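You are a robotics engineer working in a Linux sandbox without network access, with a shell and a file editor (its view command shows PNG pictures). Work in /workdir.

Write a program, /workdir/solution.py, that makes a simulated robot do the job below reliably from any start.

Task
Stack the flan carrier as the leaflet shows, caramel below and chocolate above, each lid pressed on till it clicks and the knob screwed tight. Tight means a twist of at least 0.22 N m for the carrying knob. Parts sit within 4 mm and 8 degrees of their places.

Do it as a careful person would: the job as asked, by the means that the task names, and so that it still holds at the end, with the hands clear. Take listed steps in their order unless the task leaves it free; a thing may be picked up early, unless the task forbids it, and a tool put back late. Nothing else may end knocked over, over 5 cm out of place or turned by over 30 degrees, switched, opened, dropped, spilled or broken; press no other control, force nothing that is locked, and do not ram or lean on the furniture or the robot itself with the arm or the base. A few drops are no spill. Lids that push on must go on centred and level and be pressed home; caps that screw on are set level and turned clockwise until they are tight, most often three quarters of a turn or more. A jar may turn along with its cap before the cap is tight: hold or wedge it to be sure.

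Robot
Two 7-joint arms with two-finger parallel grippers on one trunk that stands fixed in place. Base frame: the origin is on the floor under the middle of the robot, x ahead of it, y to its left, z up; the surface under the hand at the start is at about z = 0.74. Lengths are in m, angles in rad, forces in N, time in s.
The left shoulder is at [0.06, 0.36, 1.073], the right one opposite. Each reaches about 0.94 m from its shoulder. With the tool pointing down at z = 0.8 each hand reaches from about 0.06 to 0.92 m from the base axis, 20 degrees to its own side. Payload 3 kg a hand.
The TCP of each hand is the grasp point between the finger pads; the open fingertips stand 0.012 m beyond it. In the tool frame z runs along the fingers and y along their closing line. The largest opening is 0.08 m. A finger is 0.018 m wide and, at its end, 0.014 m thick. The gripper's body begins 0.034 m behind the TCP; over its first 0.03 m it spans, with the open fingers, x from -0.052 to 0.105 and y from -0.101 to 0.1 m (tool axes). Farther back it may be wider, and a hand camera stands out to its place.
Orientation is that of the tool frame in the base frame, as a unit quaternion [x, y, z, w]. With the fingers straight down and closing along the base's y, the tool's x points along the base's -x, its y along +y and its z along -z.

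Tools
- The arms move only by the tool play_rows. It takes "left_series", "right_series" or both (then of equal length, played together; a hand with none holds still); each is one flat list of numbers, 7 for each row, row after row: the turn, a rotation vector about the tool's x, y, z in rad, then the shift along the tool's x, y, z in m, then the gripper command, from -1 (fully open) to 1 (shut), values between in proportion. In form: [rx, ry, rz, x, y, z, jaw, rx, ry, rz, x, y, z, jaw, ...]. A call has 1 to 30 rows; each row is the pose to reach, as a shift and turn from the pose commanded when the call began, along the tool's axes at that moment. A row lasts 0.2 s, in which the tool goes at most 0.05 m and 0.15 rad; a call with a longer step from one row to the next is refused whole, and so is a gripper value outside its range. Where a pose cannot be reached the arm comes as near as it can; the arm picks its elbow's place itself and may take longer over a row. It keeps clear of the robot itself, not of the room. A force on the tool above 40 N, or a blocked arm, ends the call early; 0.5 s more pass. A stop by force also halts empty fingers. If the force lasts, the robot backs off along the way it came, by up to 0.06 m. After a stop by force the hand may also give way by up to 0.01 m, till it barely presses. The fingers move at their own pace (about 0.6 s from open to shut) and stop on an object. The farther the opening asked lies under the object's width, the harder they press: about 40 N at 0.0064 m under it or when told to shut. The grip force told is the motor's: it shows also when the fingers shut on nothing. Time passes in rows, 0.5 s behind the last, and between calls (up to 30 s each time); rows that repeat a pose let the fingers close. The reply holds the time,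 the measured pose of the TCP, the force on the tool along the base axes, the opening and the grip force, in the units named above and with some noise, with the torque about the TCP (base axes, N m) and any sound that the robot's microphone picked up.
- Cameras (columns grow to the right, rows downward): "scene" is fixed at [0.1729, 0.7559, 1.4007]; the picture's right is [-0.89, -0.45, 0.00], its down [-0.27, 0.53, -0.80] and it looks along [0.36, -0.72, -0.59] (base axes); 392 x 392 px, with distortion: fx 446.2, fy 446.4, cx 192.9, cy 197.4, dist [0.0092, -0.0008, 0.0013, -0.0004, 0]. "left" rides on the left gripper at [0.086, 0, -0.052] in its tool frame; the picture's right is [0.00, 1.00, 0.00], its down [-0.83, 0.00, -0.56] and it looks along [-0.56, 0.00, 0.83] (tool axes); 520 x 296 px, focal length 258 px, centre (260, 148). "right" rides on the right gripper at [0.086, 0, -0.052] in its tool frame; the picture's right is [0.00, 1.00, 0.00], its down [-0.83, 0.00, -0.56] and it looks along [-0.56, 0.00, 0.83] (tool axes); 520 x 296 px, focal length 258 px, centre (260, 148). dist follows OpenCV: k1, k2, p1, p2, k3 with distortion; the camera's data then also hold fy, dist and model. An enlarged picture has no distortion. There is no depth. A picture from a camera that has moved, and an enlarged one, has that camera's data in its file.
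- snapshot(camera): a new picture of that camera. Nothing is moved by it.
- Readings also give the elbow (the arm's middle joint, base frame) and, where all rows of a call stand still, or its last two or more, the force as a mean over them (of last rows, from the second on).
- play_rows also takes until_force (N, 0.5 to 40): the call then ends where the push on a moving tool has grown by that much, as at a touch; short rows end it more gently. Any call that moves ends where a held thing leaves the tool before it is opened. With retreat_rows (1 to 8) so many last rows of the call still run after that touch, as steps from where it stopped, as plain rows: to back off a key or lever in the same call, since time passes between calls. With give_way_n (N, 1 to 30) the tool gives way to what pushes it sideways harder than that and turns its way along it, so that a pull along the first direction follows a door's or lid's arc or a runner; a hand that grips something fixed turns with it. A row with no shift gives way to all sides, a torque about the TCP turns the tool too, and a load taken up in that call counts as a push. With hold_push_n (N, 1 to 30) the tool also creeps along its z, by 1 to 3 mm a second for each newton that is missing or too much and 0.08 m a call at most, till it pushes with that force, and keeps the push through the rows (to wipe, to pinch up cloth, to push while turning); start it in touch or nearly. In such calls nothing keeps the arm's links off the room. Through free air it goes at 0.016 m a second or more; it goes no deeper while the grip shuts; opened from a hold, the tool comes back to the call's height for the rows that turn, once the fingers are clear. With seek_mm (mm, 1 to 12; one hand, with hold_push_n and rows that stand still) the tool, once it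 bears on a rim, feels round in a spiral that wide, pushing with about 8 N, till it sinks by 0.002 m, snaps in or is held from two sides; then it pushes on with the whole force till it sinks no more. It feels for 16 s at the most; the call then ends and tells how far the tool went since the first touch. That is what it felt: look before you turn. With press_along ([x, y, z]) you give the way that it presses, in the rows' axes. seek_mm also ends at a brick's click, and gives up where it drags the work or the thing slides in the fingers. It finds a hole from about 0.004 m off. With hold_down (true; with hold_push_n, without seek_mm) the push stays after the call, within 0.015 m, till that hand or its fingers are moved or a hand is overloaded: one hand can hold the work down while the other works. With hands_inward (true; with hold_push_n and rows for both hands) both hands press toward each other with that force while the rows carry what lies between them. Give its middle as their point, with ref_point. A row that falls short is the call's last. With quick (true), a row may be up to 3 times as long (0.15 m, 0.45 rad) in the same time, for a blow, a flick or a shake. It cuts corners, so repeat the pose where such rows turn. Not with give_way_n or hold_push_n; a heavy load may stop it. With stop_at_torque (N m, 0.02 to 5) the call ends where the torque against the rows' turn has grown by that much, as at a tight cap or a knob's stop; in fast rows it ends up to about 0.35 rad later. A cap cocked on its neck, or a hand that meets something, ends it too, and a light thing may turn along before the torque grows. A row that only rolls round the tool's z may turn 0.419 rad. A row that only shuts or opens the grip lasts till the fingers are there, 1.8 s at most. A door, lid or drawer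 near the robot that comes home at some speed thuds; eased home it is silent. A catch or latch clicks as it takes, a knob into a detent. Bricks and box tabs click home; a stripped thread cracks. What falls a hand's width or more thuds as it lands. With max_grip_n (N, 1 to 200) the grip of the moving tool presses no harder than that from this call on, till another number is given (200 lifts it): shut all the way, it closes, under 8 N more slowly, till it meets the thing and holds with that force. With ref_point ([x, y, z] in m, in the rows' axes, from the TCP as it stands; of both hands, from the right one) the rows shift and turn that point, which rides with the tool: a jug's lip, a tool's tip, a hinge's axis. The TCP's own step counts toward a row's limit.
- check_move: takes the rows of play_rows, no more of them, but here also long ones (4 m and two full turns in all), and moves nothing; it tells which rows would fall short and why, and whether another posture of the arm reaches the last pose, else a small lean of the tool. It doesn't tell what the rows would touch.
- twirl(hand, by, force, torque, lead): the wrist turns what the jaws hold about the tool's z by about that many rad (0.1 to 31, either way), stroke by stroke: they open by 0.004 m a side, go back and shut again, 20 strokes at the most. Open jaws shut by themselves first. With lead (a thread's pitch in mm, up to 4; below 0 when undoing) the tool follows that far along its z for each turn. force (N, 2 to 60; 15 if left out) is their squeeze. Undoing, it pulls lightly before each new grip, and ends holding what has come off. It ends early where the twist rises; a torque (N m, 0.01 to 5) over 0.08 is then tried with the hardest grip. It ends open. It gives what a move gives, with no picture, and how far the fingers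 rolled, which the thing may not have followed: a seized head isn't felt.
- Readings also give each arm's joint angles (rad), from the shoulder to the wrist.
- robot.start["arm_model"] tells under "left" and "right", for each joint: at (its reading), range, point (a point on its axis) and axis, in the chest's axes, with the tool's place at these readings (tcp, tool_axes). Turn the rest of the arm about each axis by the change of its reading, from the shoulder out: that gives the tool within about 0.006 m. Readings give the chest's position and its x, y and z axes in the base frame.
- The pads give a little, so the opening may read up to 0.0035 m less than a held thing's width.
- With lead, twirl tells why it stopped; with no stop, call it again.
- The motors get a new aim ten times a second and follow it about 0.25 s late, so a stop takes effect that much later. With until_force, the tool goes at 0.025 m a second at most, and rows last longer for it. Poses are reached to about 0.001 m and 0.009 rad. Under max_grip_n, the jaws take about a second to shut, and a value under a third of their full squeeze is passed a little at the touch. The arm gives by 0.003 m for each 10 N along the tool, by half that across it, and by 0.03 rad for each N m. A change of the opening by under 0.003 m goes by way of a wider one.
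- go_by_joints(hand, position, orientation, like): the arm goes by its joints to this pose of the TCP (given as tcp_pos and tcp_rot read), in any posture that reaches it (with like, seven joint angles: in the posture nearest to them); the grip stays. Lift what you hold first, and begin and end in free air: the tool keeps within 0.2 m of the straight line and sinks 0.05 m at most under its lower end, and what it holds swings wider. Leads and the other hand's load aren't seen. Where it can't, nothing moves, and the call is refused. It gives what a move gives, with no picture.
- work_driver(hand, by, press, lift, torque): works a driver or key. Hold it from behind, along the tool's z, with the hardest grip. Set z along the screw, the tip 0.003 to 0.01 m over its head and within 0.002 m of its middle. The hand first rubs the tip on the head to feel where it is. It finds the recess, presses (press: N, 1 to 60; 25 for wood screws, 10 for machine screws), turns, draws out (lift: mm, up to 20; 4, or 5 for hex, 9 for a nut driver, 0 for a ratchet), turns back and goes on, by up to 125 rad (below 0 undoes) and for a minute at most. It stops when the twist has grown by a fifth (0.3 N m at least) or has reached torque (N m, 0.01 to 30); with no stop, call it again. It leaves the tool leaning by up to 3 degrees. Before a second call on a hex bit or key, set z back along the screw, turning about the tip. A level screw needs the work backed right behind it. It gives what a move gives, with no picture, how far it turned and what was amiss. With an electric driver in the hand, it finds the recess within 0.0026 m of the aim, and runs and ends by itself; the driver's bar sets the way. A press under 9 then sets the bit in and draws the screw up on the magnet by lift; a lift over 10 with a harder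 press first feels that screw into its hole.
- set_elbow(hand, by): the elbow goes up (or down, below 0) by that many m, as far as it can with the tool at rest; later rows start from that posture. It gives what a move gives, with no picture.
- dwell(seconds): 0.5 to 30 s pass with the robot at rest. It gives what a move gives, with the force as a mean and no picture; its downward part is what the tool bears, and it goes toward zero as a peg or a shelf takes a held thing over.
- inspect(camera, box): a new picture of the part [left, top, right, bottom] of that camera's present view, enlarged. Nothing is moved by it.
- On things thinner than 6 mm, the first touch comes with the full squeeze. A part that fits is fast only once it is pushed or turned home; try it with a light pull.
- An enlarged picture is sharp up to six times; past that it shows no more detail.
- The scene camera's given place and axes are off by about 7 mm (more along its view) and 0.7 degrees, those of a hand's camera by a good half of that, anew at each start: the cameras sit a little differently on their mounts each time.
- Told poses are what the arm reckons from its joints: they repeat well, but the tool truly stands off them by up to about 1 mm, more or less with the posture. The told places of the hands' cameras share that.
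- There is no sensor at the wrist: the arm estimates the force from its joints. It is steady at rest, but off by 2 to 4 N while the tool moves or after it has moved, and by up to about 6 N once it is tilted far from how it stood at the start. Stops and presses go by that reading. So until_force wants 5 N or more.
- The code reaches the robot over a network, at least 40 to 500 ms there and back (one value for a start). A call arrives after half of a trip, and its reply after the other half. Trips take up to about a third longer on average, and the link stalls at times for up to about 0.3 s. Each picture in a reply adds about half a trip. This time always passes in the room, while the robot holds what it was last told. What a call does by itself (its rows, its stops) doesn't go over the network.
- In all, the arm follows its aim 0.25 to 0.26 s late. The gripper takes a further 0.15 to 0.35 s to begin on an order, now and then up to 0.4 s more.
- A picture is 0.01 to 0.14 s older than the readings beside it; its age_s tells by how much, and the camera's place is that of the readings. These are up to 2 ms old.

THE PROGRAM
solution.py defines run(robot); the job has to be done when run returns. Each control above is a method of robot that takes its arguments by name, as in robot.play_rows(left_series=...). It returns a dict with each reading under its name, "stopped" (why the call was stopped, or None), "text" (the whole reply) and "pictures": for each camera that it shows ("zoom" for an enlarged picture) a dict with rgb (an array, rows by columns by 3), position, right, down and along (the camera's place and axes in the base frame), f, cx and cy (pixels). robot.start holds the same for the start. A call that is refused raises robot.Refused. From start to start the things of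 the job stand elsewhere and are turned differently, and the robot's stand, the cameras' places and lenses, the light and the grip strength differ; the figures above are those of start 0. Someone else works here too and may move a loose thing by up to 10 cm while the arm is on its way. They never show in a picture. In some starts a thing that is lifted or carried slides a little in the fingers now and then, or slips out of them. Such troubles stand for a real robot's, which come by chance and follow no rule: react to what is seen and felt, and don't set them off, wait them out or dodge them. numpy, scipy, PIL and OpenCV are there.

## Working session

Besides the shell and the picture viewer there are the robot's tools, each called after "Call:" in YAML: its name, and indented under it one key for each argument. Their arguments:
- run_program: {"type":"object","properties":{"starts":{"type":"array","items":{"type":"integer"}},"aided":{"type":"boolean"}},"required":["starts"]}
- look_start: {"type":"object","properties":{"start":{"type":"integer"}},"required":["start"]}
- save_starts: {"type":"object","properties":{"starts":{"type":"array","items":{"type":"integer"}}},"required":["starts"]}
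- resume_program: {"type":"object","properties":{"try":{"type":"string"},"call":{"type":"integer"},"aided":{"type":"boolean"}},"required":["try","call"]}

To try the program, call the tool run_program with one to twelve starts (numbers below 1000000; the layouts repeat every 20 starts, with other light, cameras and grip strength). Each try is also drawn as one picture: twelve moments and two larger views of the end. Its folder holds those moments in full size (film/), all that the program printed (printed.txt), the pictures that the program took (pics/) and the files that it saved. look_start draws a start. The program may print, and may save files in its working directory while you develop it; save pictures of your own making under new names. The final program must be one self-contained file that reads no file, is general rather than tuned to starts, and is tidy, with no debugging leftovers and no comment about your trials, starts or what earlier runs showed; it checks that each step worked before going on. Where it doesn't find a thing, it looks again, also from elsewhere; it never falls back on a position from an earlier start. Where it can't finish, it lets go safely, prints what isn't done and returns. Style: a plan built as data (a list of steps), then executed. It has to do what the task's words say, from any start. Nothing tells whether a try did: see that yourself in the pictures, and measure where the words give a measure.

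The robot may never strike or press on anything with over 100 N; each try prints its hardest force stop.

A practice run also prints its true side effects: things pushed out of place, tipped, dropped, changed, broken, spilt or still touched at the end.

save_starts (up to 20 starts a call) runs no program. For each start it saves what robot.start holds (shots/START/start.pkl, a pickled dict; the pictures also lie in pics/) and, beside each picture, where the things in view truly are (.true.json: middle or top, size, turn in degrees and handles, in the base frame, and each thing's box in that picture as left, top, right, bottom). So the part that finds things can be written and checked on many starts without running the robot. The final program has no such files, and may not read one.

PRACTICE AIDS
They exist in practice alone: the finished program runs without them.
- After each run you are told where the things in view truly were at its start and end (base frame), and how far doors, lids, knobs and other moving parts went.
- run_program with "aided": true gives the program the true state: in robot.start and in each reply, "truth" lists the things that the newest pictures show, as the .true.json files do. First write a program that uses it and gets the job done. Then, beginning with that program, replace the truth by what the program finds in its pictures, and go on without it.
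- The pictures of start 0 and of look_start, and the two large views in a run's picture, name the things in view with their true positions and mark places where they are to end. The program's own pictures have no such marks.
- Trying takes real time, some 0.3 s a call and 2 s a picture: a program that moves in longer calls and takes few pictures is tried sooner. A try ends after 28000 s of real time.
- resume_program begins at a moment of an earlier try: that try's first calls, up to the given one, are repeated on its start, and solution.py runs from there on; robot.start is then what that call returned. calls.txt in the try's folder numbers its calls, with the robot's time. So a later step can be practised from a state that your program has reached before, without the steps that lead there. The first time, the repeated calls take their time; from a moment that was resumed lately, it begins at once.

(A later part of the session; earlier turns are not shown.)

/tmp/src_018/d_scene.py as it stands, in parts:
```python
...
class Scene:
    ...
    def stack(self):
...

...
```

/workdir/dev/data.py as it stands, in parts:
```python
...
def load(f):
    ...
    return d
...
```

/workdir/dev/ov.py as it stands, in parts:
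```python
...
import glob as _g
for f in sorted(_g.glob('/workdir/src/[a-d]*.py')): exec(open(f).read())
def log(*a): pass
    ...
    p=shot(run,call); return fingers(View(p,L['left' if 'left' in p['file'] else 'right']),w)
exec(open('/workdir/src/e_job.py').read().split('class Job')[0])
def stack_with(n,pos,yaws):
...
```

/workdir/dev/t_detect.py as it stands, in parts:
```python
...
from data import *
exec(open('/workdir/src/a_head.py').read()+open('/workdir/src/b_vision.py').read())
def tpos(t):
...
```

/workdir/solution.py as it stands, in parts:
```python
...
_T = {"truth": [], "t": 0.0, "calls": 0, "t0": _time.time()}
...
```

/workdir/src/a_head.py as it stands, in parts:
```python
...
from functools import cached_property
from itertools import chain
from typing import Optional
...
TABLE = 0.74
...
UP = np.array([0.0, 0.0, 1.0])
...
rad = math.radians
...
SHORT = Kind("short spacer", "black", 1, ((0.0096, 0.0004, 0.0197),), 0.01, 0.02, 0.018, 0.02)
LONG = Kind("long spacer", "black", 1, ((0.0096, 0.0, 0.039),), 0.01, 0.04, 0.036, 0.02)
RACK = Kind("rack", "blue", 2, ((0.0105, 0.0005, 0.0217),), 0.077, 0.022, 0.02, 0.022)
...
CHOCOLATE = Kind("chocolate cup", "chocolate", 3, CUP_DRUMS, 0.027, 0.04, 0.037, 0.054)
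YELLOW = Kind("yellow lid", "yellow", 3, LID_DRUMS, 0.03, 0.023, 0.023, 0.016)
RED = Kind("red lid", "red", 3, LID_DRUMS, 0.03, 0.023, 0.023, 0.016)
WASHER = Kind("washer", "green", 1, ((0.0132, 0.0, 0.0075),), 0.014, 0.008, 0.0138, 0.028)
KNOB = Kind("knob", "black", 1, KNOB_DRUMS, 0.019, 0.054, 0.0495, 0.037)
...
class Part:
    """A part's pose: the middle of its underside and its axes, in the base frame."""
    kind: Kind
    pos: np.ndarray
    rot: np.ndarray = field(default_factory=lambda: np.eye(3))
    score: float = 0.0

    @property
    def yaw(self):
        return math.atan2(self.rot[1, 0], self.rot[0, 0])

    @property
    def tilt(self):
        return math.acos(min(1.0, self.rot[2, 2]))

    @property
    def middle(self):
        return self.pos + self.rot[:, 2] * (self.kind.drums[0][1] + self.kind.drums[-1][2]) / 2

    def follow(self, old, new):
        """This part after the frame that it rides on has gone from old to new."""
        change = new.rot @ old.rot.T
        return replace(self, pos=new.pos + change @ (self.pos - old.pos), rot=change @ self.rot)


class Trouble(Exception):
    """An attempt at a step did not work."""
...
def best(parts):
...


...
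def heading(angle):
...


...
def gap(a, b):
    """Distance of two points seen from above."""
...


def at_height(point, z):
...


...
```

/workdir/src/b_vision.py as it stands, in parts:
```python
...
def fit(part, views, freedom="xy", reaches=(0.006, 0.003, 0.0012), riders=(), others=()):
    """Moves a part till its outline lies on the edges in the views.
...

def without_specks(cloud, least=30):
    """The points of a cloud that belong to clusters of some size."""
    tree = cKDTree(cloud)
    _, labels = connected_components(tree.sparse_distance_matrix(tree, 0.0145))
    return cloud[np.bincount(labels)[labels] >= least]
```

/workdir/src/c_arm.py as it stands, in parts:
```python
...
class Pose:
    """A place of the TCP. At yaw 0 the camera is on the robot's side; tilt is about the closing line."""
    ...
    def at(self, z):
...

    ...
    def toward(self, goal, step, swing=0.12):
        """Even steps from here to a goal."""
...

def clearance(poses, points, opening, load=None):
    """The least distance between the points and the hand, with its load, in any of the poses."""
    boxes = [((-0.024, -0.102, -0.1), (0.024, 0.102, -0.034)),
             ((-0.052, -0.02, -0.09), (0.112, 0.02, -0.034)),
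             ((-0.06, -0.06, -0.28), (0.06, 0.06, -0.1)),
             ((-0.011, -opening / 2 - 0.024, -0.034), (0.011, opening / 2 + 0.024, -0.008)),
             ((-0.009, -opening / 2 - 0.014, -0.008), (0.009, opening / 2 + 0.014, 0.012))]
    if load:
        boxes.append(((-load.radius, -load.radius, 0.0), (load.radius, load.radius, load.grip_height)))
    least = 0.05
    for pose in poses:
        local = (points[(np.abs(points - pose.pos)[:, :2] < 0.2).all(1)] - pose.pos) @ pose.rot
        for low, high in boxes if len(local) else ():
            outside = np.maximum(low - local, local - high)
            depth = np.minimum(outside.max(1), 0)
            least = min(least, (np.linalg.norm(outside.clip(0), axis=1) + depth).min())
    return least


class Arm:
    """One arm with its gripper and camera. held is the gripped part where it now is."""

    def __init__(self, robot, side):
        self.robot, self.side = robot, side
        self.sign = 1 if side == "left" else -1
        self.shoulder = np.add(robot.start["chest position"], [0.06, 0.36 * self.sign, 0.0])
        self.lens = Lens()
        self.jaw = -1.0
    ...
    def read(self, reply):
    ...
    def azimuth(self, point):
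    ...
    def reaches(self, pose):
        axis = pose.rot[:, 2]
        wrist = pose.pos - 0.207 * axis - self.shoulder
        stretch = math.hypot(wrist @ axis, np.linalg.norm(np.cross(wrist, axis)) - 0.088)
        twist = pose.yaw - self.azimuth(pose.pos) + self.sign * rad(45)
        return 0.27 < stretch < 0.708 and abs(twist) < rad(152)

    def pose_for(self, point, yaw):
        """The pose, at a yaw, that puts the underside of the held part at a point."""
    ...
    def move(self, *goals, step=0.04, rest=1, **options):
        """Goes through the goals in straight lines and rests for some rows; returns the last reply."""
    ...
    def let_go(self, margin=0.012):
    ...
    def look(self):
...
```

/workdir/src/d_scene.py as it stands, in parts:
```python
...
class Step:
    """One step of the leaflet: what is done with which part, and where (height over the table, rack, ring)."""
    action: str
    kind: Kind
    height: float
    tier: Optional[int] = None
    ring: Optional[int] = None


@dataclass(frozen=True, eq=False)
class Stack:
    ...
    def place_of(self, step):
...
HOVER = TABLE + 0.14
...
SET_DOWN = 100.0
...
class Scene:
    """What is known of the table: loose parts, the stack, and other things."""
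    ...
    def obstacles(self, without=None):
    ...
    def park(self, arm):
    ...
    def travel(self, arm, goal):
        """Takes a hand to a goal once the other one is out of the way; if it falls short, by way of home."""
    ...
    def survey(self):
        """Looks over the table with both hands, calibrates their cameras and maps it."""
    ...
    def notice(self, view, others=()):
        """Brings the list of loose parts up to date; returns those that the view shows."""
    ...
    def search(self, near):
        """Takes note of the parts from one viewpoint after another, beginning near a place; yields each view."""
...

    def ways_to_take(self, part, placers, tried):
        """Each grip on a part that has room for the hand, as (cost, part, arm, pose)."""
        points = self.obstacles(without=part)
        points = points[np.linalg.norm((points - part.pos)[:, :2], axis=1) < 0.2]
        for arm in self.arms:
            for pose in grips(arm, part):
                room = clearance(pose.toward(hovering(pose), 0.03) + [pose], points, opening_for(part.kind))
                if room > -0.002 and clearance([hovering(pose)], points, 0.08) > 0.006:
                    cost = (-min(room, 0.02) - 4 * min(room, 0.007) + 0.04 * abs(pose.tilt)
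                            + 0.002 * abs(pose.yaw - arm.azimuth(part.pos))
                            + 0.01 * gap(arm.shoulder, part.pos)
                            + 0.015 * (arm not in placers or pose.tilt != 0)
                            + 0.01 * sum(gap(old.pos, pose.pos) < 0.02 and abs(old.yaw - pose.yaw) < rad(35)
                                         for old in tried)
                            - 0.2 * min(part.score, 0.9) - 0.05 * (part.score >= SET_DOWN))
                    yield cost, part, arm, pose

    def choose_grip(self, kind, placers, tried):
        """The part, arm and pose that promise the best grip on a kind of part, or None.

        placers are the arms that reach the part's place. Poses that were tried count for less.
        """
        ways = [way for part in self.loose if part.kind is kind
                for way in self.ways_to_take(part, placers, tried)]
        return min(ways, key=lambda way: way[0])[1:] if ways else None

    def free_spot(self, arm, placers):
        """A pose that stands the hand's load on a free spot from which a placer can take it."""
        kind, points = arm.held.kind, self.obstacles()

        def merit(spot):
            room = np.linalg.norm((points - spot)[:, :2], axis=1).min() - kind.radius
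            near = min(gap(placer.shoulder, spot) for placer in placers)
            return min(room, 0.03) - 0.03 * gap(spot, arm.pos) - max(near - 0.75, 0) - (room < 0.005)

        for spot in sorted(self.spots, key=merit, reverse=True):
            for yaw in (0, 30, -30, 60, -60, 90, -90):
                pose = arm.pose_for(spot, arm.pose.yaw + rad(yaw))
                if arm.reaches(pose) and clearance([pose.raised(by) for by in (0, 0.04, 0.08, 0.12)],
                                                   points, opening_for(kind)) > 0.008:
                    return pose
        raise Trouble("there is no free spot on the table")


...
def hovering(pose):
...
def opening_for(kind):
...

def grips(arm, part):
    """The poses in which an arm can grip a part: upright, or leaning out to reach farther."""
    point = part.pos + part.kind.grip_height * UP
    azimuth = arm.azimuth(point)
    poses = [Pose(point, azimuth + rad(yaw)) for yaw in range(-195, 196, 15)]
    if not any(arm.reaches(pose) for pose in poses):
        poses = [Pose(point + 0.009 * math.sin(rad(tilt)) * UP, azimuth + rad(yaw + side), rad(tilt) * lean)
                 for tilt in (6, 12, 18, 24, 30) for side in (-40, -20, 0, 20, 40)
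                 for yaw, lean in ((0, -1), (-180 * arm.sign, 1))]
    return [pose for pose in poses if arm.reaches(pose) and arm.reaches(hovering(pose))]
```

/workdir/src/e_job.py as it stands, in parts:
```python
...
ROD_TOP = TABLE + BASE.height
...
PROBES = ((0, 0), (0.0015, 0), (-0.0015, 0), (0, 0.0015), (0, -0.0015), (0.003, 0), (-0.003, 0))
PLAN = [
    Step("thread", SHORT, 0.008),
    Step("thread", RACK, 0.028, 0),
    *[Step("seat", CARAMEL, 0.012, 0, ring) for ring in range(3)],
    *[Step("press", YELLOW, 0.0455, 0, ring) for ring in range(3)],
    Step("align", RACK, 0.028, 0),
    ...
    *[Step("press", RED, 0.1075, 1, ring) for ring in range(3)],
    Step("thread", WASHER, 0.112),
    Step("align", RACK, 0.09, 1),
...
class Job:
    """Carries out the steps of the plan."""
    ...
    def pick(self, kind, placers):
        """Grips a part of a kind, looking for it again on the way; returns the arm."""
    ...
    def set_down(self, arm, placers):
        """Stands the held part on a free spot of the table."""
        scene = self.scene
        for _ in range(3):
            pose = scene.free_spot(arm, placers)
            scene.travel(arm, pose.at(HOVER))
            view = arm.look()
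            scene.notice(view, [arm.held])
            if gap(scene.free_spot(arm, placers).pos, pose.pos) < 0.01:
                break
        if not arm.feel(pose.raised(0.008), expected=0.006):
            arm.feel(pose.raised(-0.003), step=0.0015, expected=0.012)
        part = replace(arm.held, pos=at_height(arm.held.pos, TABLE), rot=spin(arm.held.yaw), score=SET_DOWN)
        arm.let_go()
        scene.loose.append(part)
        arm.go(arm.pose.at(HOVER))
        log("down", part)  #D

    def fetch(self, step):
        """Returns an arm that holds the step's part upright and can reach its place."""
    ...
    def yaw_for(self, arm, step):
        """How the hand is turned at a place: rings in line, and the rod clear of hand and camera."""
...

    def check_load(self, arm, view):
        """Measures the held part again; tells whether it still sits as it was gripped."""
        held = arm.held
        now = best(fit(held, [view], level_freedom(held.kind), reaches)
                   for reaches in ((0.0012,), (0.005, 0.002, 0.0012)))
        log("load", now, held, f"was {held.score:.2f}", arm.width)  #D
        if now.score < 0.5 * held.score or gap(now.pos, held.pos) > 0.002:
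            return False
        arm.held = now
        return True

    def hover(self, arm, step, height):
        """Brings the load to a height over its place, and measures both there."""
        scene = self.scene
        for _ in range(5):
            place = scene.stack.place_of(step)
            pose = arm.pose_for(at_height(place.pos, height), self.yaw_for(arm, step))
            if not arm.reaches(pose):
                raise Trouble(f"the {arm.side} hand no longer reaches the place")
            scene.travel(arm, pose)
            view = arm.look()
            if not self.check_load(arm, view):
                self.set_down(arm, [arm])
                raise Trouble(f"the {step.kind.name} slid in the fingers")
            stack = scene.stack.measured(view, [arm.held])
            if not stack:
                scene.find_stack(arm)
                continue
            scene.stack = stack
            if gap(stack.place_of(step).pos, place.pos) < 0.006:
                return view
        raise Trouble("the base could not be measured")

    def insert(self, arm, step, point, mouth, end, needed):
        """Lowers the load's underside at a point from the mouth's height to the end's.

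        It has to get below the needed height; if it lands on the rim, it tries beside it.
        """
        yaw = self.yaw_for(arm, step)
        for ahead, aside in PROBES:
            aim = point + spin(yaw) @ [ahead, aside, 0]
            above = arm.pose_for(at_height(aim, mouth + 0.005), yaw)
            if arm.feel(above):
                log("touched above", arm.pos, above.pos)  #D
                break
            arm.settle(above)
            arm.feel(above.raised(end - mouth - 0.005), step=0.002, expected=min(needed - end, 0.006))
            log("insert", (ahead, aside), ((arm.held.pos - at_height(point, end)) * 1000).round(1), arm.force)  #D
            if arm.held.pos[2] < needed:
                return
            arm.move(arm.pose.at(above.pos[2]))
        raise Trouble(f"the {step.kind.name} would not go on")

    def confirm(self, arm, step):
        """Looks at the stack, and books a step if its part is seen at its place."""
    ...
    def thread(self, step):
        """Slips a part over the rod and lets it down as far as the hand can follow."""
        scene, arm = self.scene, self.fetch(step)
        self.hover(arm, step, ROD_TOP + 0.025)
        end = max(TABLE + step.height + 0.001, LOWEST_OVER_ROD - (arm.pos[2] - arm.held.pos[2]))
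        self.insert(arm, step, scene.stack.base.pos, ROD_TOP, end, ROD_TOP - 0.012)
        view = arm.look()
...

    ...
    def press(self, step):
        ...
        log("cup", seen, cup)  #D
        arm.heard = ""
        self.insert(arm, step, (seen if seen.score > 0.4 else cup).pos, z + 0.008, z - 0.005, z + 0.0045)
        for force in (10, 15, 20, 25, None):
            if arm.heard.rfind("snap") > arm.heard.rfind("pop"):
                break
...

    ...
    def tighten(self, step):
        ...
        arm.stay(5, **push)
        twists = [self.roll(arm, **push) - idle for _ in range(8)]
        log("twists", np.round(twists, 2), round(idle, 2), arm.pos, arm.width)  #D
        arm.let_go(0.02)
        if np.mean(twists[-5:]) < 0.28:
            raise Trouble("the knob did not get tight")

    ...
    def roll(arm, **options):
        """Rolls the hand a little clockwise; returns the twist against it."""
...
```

View /tmp/m.png

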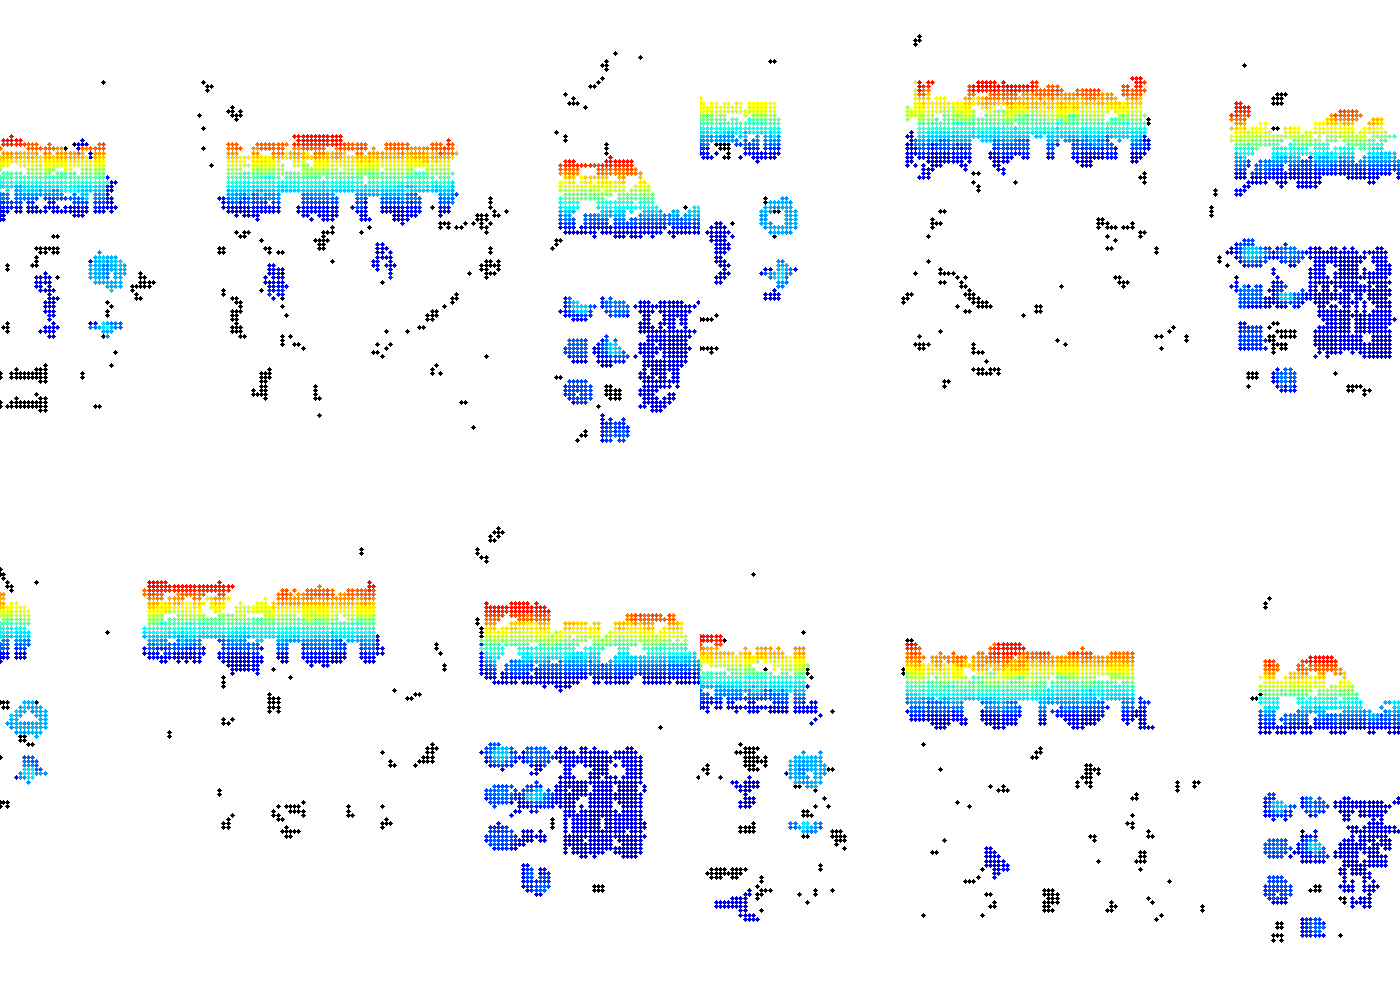

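```bash
cd /workdir && python - <<'E'
def sub(f,a,b,n=1):
    s=open(f).read(); assert s.count(a)>=1,(f,a); open(f,'w').write(s.replace(a,b,n))
def between(f,a,b,new):
    s=open(f).read(); i=s.index(a); j=s.index(b,i) if b else len(s); open(f,'w').write(s[:i]+new+s[j:])
A,B,C,D,E=['/workdir/src/'+x for x in ('a_head.py','b_vision.py','c_arm.py','d_scene.py','e_job.py')]
sub(B,'least=30','least=25')
between(C,'def clearance(','class Arm:','''# The hand as boxes in its own axes: body, bracket, camera and wrist.
HAND = (((-0.024, -0.102, -0.1), (0.024, 0.102, -0.034)),
        ((-0.053, -0.018, -0.09), (0.0, 0.018, -0.044)),
        ((0.0, -0.023, -0.1), (0.107, 0.023, -0.038)),
        ((-0.06, -0.06, -0.28), (0.06, 0.06, -0.1)))
CORNERS = np.array([corner for box in HAND for corner in product(*zip(*box))])


def clearance(poses, points, opening, load=None):
    """The least distance of the hand, with its load, from the points and the table in any of the poses."""
    boxes = [*HAND, ((-0.011, -opening / 2 - 0.024, -0.034), (0.011, opening / 2 + 0.024, -0.008)),
             ((-0.009, -opening / 2 - 0.014, -0.008), (0.009, opening / 2 + 0.014, 0.012))]
    if load:
        boxes.append(((-load.radius, -load.radius, 0.0), (load.radius, load.radius, load.grip_height)))
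    least = 0.05
    for pose in poses:
        rot = pose.rot
        least = min(least, pose.pos[2] + (CORNERS @ rot[2]).min() - TABLE)
        local = (points[(np.abs(points - pose.pos)[:, :2] < 0.25).all(1)] - pose.pos) @ rot
        for low, high in boxes if len(local) else ():
            outside = np.maximum(low - local, local - high)
            depth = np.minimum(outside.max(1), 0)
            least = min(least, (np.linalg.norm(outside.clip(0), axis=1) + depth).min())
    return least


''')
sub(A,'from itertools import chain','from itertools import chain, product')
sub(C,'0.27 < stretch','0.235 < stretch')
sub(C,'''    @property
    def elbow_is_out(self):''','''    @property
    def clicked(self):
        return self.heard.rfind("snap") > self.heard.rfind("pop")

    @property
    def elbow_is_out(self):''')
between(D,'    def ways_to_take(','    def choose_grip(','''    def ways_to_take(self, part):
        """The grips on a part that have room for the hand, as (room, arm, pose); leaning ones only at need."""
        points = self.obstacles(without=part)
        points = points[np.linalg.norm((points - part.pos)[:, :2], axis=1) < 0.25]
        ways = []
        for tilts in ((0,), (-10, 10, -20, 20, -28, 28)):
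            ways += [(clearance([pose, *pose.toward(hovering(pose), 0.03)], points, opening_for(part.kind)), arm, pose)
                     for arm in self.arms for pose in grips(arm, part, tilts)
                     if clearance([hovering(pose)], points, 0.08) > 0.006]
            if any(room > 0.004 for room, _, _ in ways):
                break
        return [way for way in ways if way[0] > (-0.012 if part.score > 0.8 else 0)]

''')
between(D,'''        ways = [way for part in self.loose''','    def free_spot','''        def cost(way):
            part, room, arm, pose = way
            return (-min(room, 0.02) - 4 * min(room, 0.007) + 0.04 * abs(pose.tilt)
                    + 0.002 * abs(pose.yaw - arm.azimuth(part.pos))
                    + 0.01 * gap(arm.shoulder, part.pos)
                    + 0.015 * (arm not in placers or pose.tilt != 0)
                    + 0.01 * sum(gap(old.pos, pose.pos) < 0.02 and abs(old.yaw - pose.yaw) < rad(35)
                                 for old in tried)
                    - 0.2 * min(part.score, 0.9) - 0.05 * (part.score >= SET_DOWN))

        ways = [(part, *way) for part in self.loose if part.kind is kind for way in self.ways_to_take(part)]
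        if ways:
            part, _, arm, pose = min(ways, key=cost)
            return part, arm, pose
        return None

''')
sub(D,'''            near = min(gap(placer.shoulder, spot) for placer in placers)
            return min(room, 0.03) - 0.03 * gap(spot, arm.pos) - max(near - 0.75, 0) - (room < 0.005)
''','''            handy = any(0.38 < gap(placer.shoulder, spot) < 0.75 for placer in placers)
            return min(room, 0.03) - 0.03 * gap(spot, arm.pos) + 0.1 * handy - (room < 0.005)
''')
between(D,'def grips(',None,'''def grips(arm, part, tilts):
    """The poses, at some tilts in degrees, in which an arm can grip a part."""
    point = part.pos + part.kind.grip_height * UP
    poses = [Pose(point + 0.009 * abs(math.sin(rad(tilt))) * UP, arm.azimuth(point) + rad(yaw), rad(tilt))
             for tilt in tilts for yaw in range(-180, 181, 30 if tilt else 15)]
    return [pose for pose in poses if arm.reaches(pose) and arm.reaches(hovering(pose))]
''')
sub(D,'''    ring: Optional[int] = None
''','''    ring: Optional[int] = None
    drop: float = 0.001
''')
sub(D,'''with which part, and where (height over the table, rack, ring)."""''','''with which part, and where.

    The place is a height over the table, with the rack and ring it belongs to.
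    drop is how far above it the part is let go at the least.
    """''')
sub(E,'Step("thread", WASHER, 0.112)','Step("thread", WASHER, 0.112, drop=0.007)')
sub(E,'TABLE + step.height + 0.001, LOWEST','TABLE + step.height + step.drop, LOWEST')
sub(E,'ROD_TOP, end, ROD_TOP - 0.012)','ROD_TOP, end, ROD_TOP - 0.011)')
between(E,'    def check_load(','    def hover(','''    def check_load(self, arm, view):
        """Measures how far the held part has sunk in the fingers; if it sits badly, sets it down."""
        held, kind = arm.held, arm.held.kind
        now = best(fit(held, [view], "zc" if kind is RACK else "z", reaches)
                   for reaches in ((0.0012,), (0.006, 0.003, 0.0012)))
        log("load", now, held, f"was {held.score:.2f}", arm.width)  #D
        arm.held = now
        hanging = arm.pos[2] - now.pos[2]
        if now.score < 0.5 * held.score or hanging > min(kind.grip_height + 0.006, kind.height + 0.008):
            self.set_down(arm, [arm])
            raise Trouble(f"the {kind.name} slid in the fingers")

''')
sub(E,'''            if not self.check_load(arm, view):
                self.set_down(arm, [arm])
                raise Trouble(f"the {step.kind.name} slid in the fingers")
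''','''            self.check_load(arm, view)
''')
sub(E,'''        yaw = self.yaw_for(arm, step)
        for ahead, aside in PROBES:''','''        yaw, arm.heard = self.yaw_for(arm, step), ""
        for ahead, aside in PROBES:''')
sub(E,'''            if arm.held.pos[2] < needed:
                return
            arm.move(arm.pose.at(above.pos[2]))
''','''            if arm.held.pos[2] < needed or arm.clicked:
                return
            arm.move(arm.pose.at(above.pos[2] + 0.005))
            self.check_load(arm, arm.look())
''')
sub(E,'''        arm.heard = ""
        self.insert(arm, step, (seen''','''        self.insert(arm, step, (seen''')
sub(E,'''if arm.heard.rfind("snap") > arm.heard.rfind("pop"):''','if arm.clicked:')
sub(E,'''        twists = [self.roll(arm, **push) - idle for _ in range(8)]
''','''        twists = []
        while len(twists) < 9 and sum(twists[-4:]) < 4 * 0.38:
            twists.append(self.roll(arm, **push) - idle)
''')
sub(E,'np.mean(twists[-5:]) < 0.28','np.mean(twists[-4:]) < 0.28')
sub(E,'''        pose = scene.free_spot(arm, placers)
            scene.travel(arm, pose.at(HOVER))''','''        pose = scene.free_spot(arm, placers)
            scene.travel(arm, hovering(pose))''')
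E
cat > dev/drops.py <<'E'

# ---- practice only: lets parts fall on purpose
import random as _r
class Dropper:
    def __init__(self, robot):
        self._robot, self.job, self.phase = robot, None, None
        self.rng = _r.Random(int(abs(sum(robot.start["pictures"]["scene"]["rgb"].ravel()[::97].astype(int)))))
    def __getattr__(self, name): return getattr(self._robot, name)
    def arm_drop(self):
        self.phase = self.rng.choice(["travel"] * 5 + ["hover"] * 2 + ["descent"] * 3); self.guarded = 0
    def play_rows(self, **kw):
        key = "left_series" if "left_series" in kw else "right_series"
        arm = self.job.scene.arms[key[0] == "r"]; rows = np.reshape(kw[key], (-1, 7)); k = None
        if self.phase and arm.held and arm.lean == 0:
            if "until_force" in kw:
                self.guarded += 1
                if self.phase == "hover": k = 0
                if self.phase == "descent" and self.guarded == 2: k = self.rng.randrange(0, max(1, int(len(rows) * 0.6)))
            elif self.phase == "travel" and len(rows) > 6: k = self.rng.randrange(2, len(rows) - 3)
        if k is None: return self._robot.play_rows(**kw)
        log("DROP", self.phase, k, len(rows), arm.held.kind.name); moving = self.phase == "travel"; self.phase = None
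        wide = max(-1.0, 1 - (arm.width + 0.012) / 0.04)
        if moving:
            rows = rows[:k + 3].copy(); rows[k:, 6] = wide
            self._robot.play_rows(**{key: rows.ravel().tolist()})
        else:
            if k: self._robot.play_rows(**{**kw, key: rows[:k].ravel().tolist()}); _T["calls"] += 1
            self._robot.play_rows(**{key: [0, 0, 0, 0, 0, 0, wide] * 3})
        _T["calls"] += 1
        return self._robot.play_rows(**{key: [0, 0, 0, 0, 0, 0, max(wide, 1 - (arm.held.kind.grip_width - 0.011) / 0.04)] * 3})
E
cat > exp/e5.py <<'E'

def run(robot):
    robot = Dropper(robot); job = robot.job = Job(robot); scene = job.scene
    scene.survey()
    hover = job.hover; want = [False]
    def hover2(*a):
        if want[0]: robot.arm_drop(); want[0] = False
        return hover(*a)
    job.hover = hover2
    def find(kind, placers, tried):
        for n, _ in enumerate(chain([None], scene.search(job.last_seen))):
            choice = scene.choose_grip(kind, placers, tried)
            if choice: return choice
            if n > 2: raise Trouble("not found")
    job.find = find
    missing = set()
    for step in PLAN:
        if step.action in ("align", "tighten") or (step.action == "press" and (step.tier, step.ring) in missing): continue
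        want[0] = robot.rng.random() < {SHORT: .3, RACK: .25, LONG: .45, WASHER: 1, KNOB: 1}.get(step.kind, .45)
        done = False
        for attempt in range(3):
            log("==", step.action, step.kind.name, step.ring)
            try:
                if step.action == "screw":
                    arm = job.fetch(step); job.hover(arm, step, ROD_TOP + 0.025)
                    job.insert(arm, step, scene.stack.base.pos, ROD_TOP, TABLE + step.height, ROD_TOP - 0.006); arm.let_go()
                else: getattr(job, step.action)(step)
                done = True; break
            except Astray as m:
                log("TROUBLE", m); part = m.part
                arm = min(scene.arms, key=lambda arm: gap(arm.pos, part.pos)); yaw = arm.pose.yaw; first = _T["calls"]; seen = {}
                try:
                    for a in (0, 70, -70):
                        pose = Pose(at_height(part.pos, 1.03) - 0.06 * heading(yaw + rad(a)), yaw + rad(a))
                        if arm.reaches(pose):
                            scene.travel(arm, pose); view = arm.look(); log("VIEW", arm.side, arm.width)
                            scene.notice(view)
                            for t in _T["truth"]: seen[t["name"], tuple(t["centre"])] = t["tilt"]
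                    word = part.kind.name.split()[-1] if "lid" in part.kind.name else part.kind.name.split()[0]
                    log("LANDED", part, "base", scene.stack.base.pos, [len(scene.stack.steps)], np.array(scene.stack.yaws), [(k[0], k[1], t) for k, t in seen.items() if (word in k[0] and gap(k[1], part.pos) < 0.1) or t > 6])
                    job.last_seen = part.pos
                    if step.action != "screw" and gap(part.pos, scene.stack.place_of(step).pos) < 0.02 and job.confirm(arm, step):
                        log("INPLACE"); done = True; break
                except (Trouble, robot.Refused) as t: log("TROUBLE", t)
                if not any(p.kind is step.kind and p.score > 0.6 for p in scene.loose): break
            except (Trouble, robot.Refused) as t:
                log("TROUBLE", t)
                if "not found" in str(t): break
        robot.phase = None
        if not done:
            log("SKIPPED"); missing.add((step.tier, step.ring))
            if any(a.held for a in scene.arms): break
            if step.kind in (SHORT, RACK, LONG):
                for kind in (KNOB, LONG, WASHER, RED, CHOCOLATE, RACK):
                    try:
                        arm = job.pick(kind, scene.arms); goal = arm.pose_for(at_height(scene.stack.base.pos, 0.9), 0.0)
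                        robot.phase = "travel"; scene.travel(arm, goal); job.set_down(arm, scene.arms)
                    except Astray as m:
                        part = m.part; yaw = arm.pose.yaw; seen = {}
                        for a in (0, 70, -70):
                            pose = Pose(at_height(part.pos, 1.03) - 0.06 * heading(yaw + rad(a)), yaw + rad(a))
                            if arm.reaches(pose):
                                scene.travel(arm, pose); view = arm.look(); log("VIEW", arm.side, arm.width)
                                for t in _T["truth"]: seen[t["name"], tuple(t["centre"])] = t["tilt"]
                        word = part.kind.name.split()[-1] if "lid" in part.kind.name else part.kind.name.split()[0]
                        log("LANDED", part, "base", scene.stack.base.pos, [len(scene.stack.steps)], np.array(scene.stack.yaws), [(k[0], k[1], t) for k, t in seen.items() if (word in k[0] and gap(k[1], part.pos) < 0.1) or t > 6])
                    except (Trouble, robot.Refused) as t: log("TROUBLE", t)
                break
    for arm in scene.arms: scene.park(arm)
E
python dev/build.py && cat dev/drops.py exp/e5.py >> solution.py && python -c "import solution" && cat > /tmp/a.py <<'E'
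exec(open('/workdir/dev/ov.py').read())
import pickle,time
class R: start=pickle.load(open('/workdir/shots/6/start.pkl','rb'))
def trace(*a): pass
sc=Scene(R); sc.cloud=without_specks(np.load('runs/024_start26/cloud.npy')); sc.stack=stack_with(8,(.54,.08),(0,0))
sc.loose=[Part(LONG,np.array([.742,-.161,.74]),score=5),Part(RED,np.array([.797,-.253,.74]),score=5),Part(RACK,np.array([.41,.377,.74]),score=5),Part(YELLOW,np.array([.878,-.138,.74]),score=5)]
for k in (LONG,RED,RACK,YELLOW):
    t=time.time(); r=sc.choose_grip(k,sc.arms,[])
    if r: p,a,g=r; print(k.name,a.side,math.degrees(g.yaw),math.degrees(g.tilt),clearance([g],sc.obstacles(p),opening_for(k)),time.time()-t)
E
python /tmp/a.py
```

```text
1591 lines
long spacer right 76.25439937072473 -20.0 0.007905040437533355 0.23147916793823242
red lid right 38.25084395063887 0.0 0.010722661507943487 0.05797624588012695
rack left 2.762844228731025 0.0 0.03603912378264349 0.02359294891357422
```

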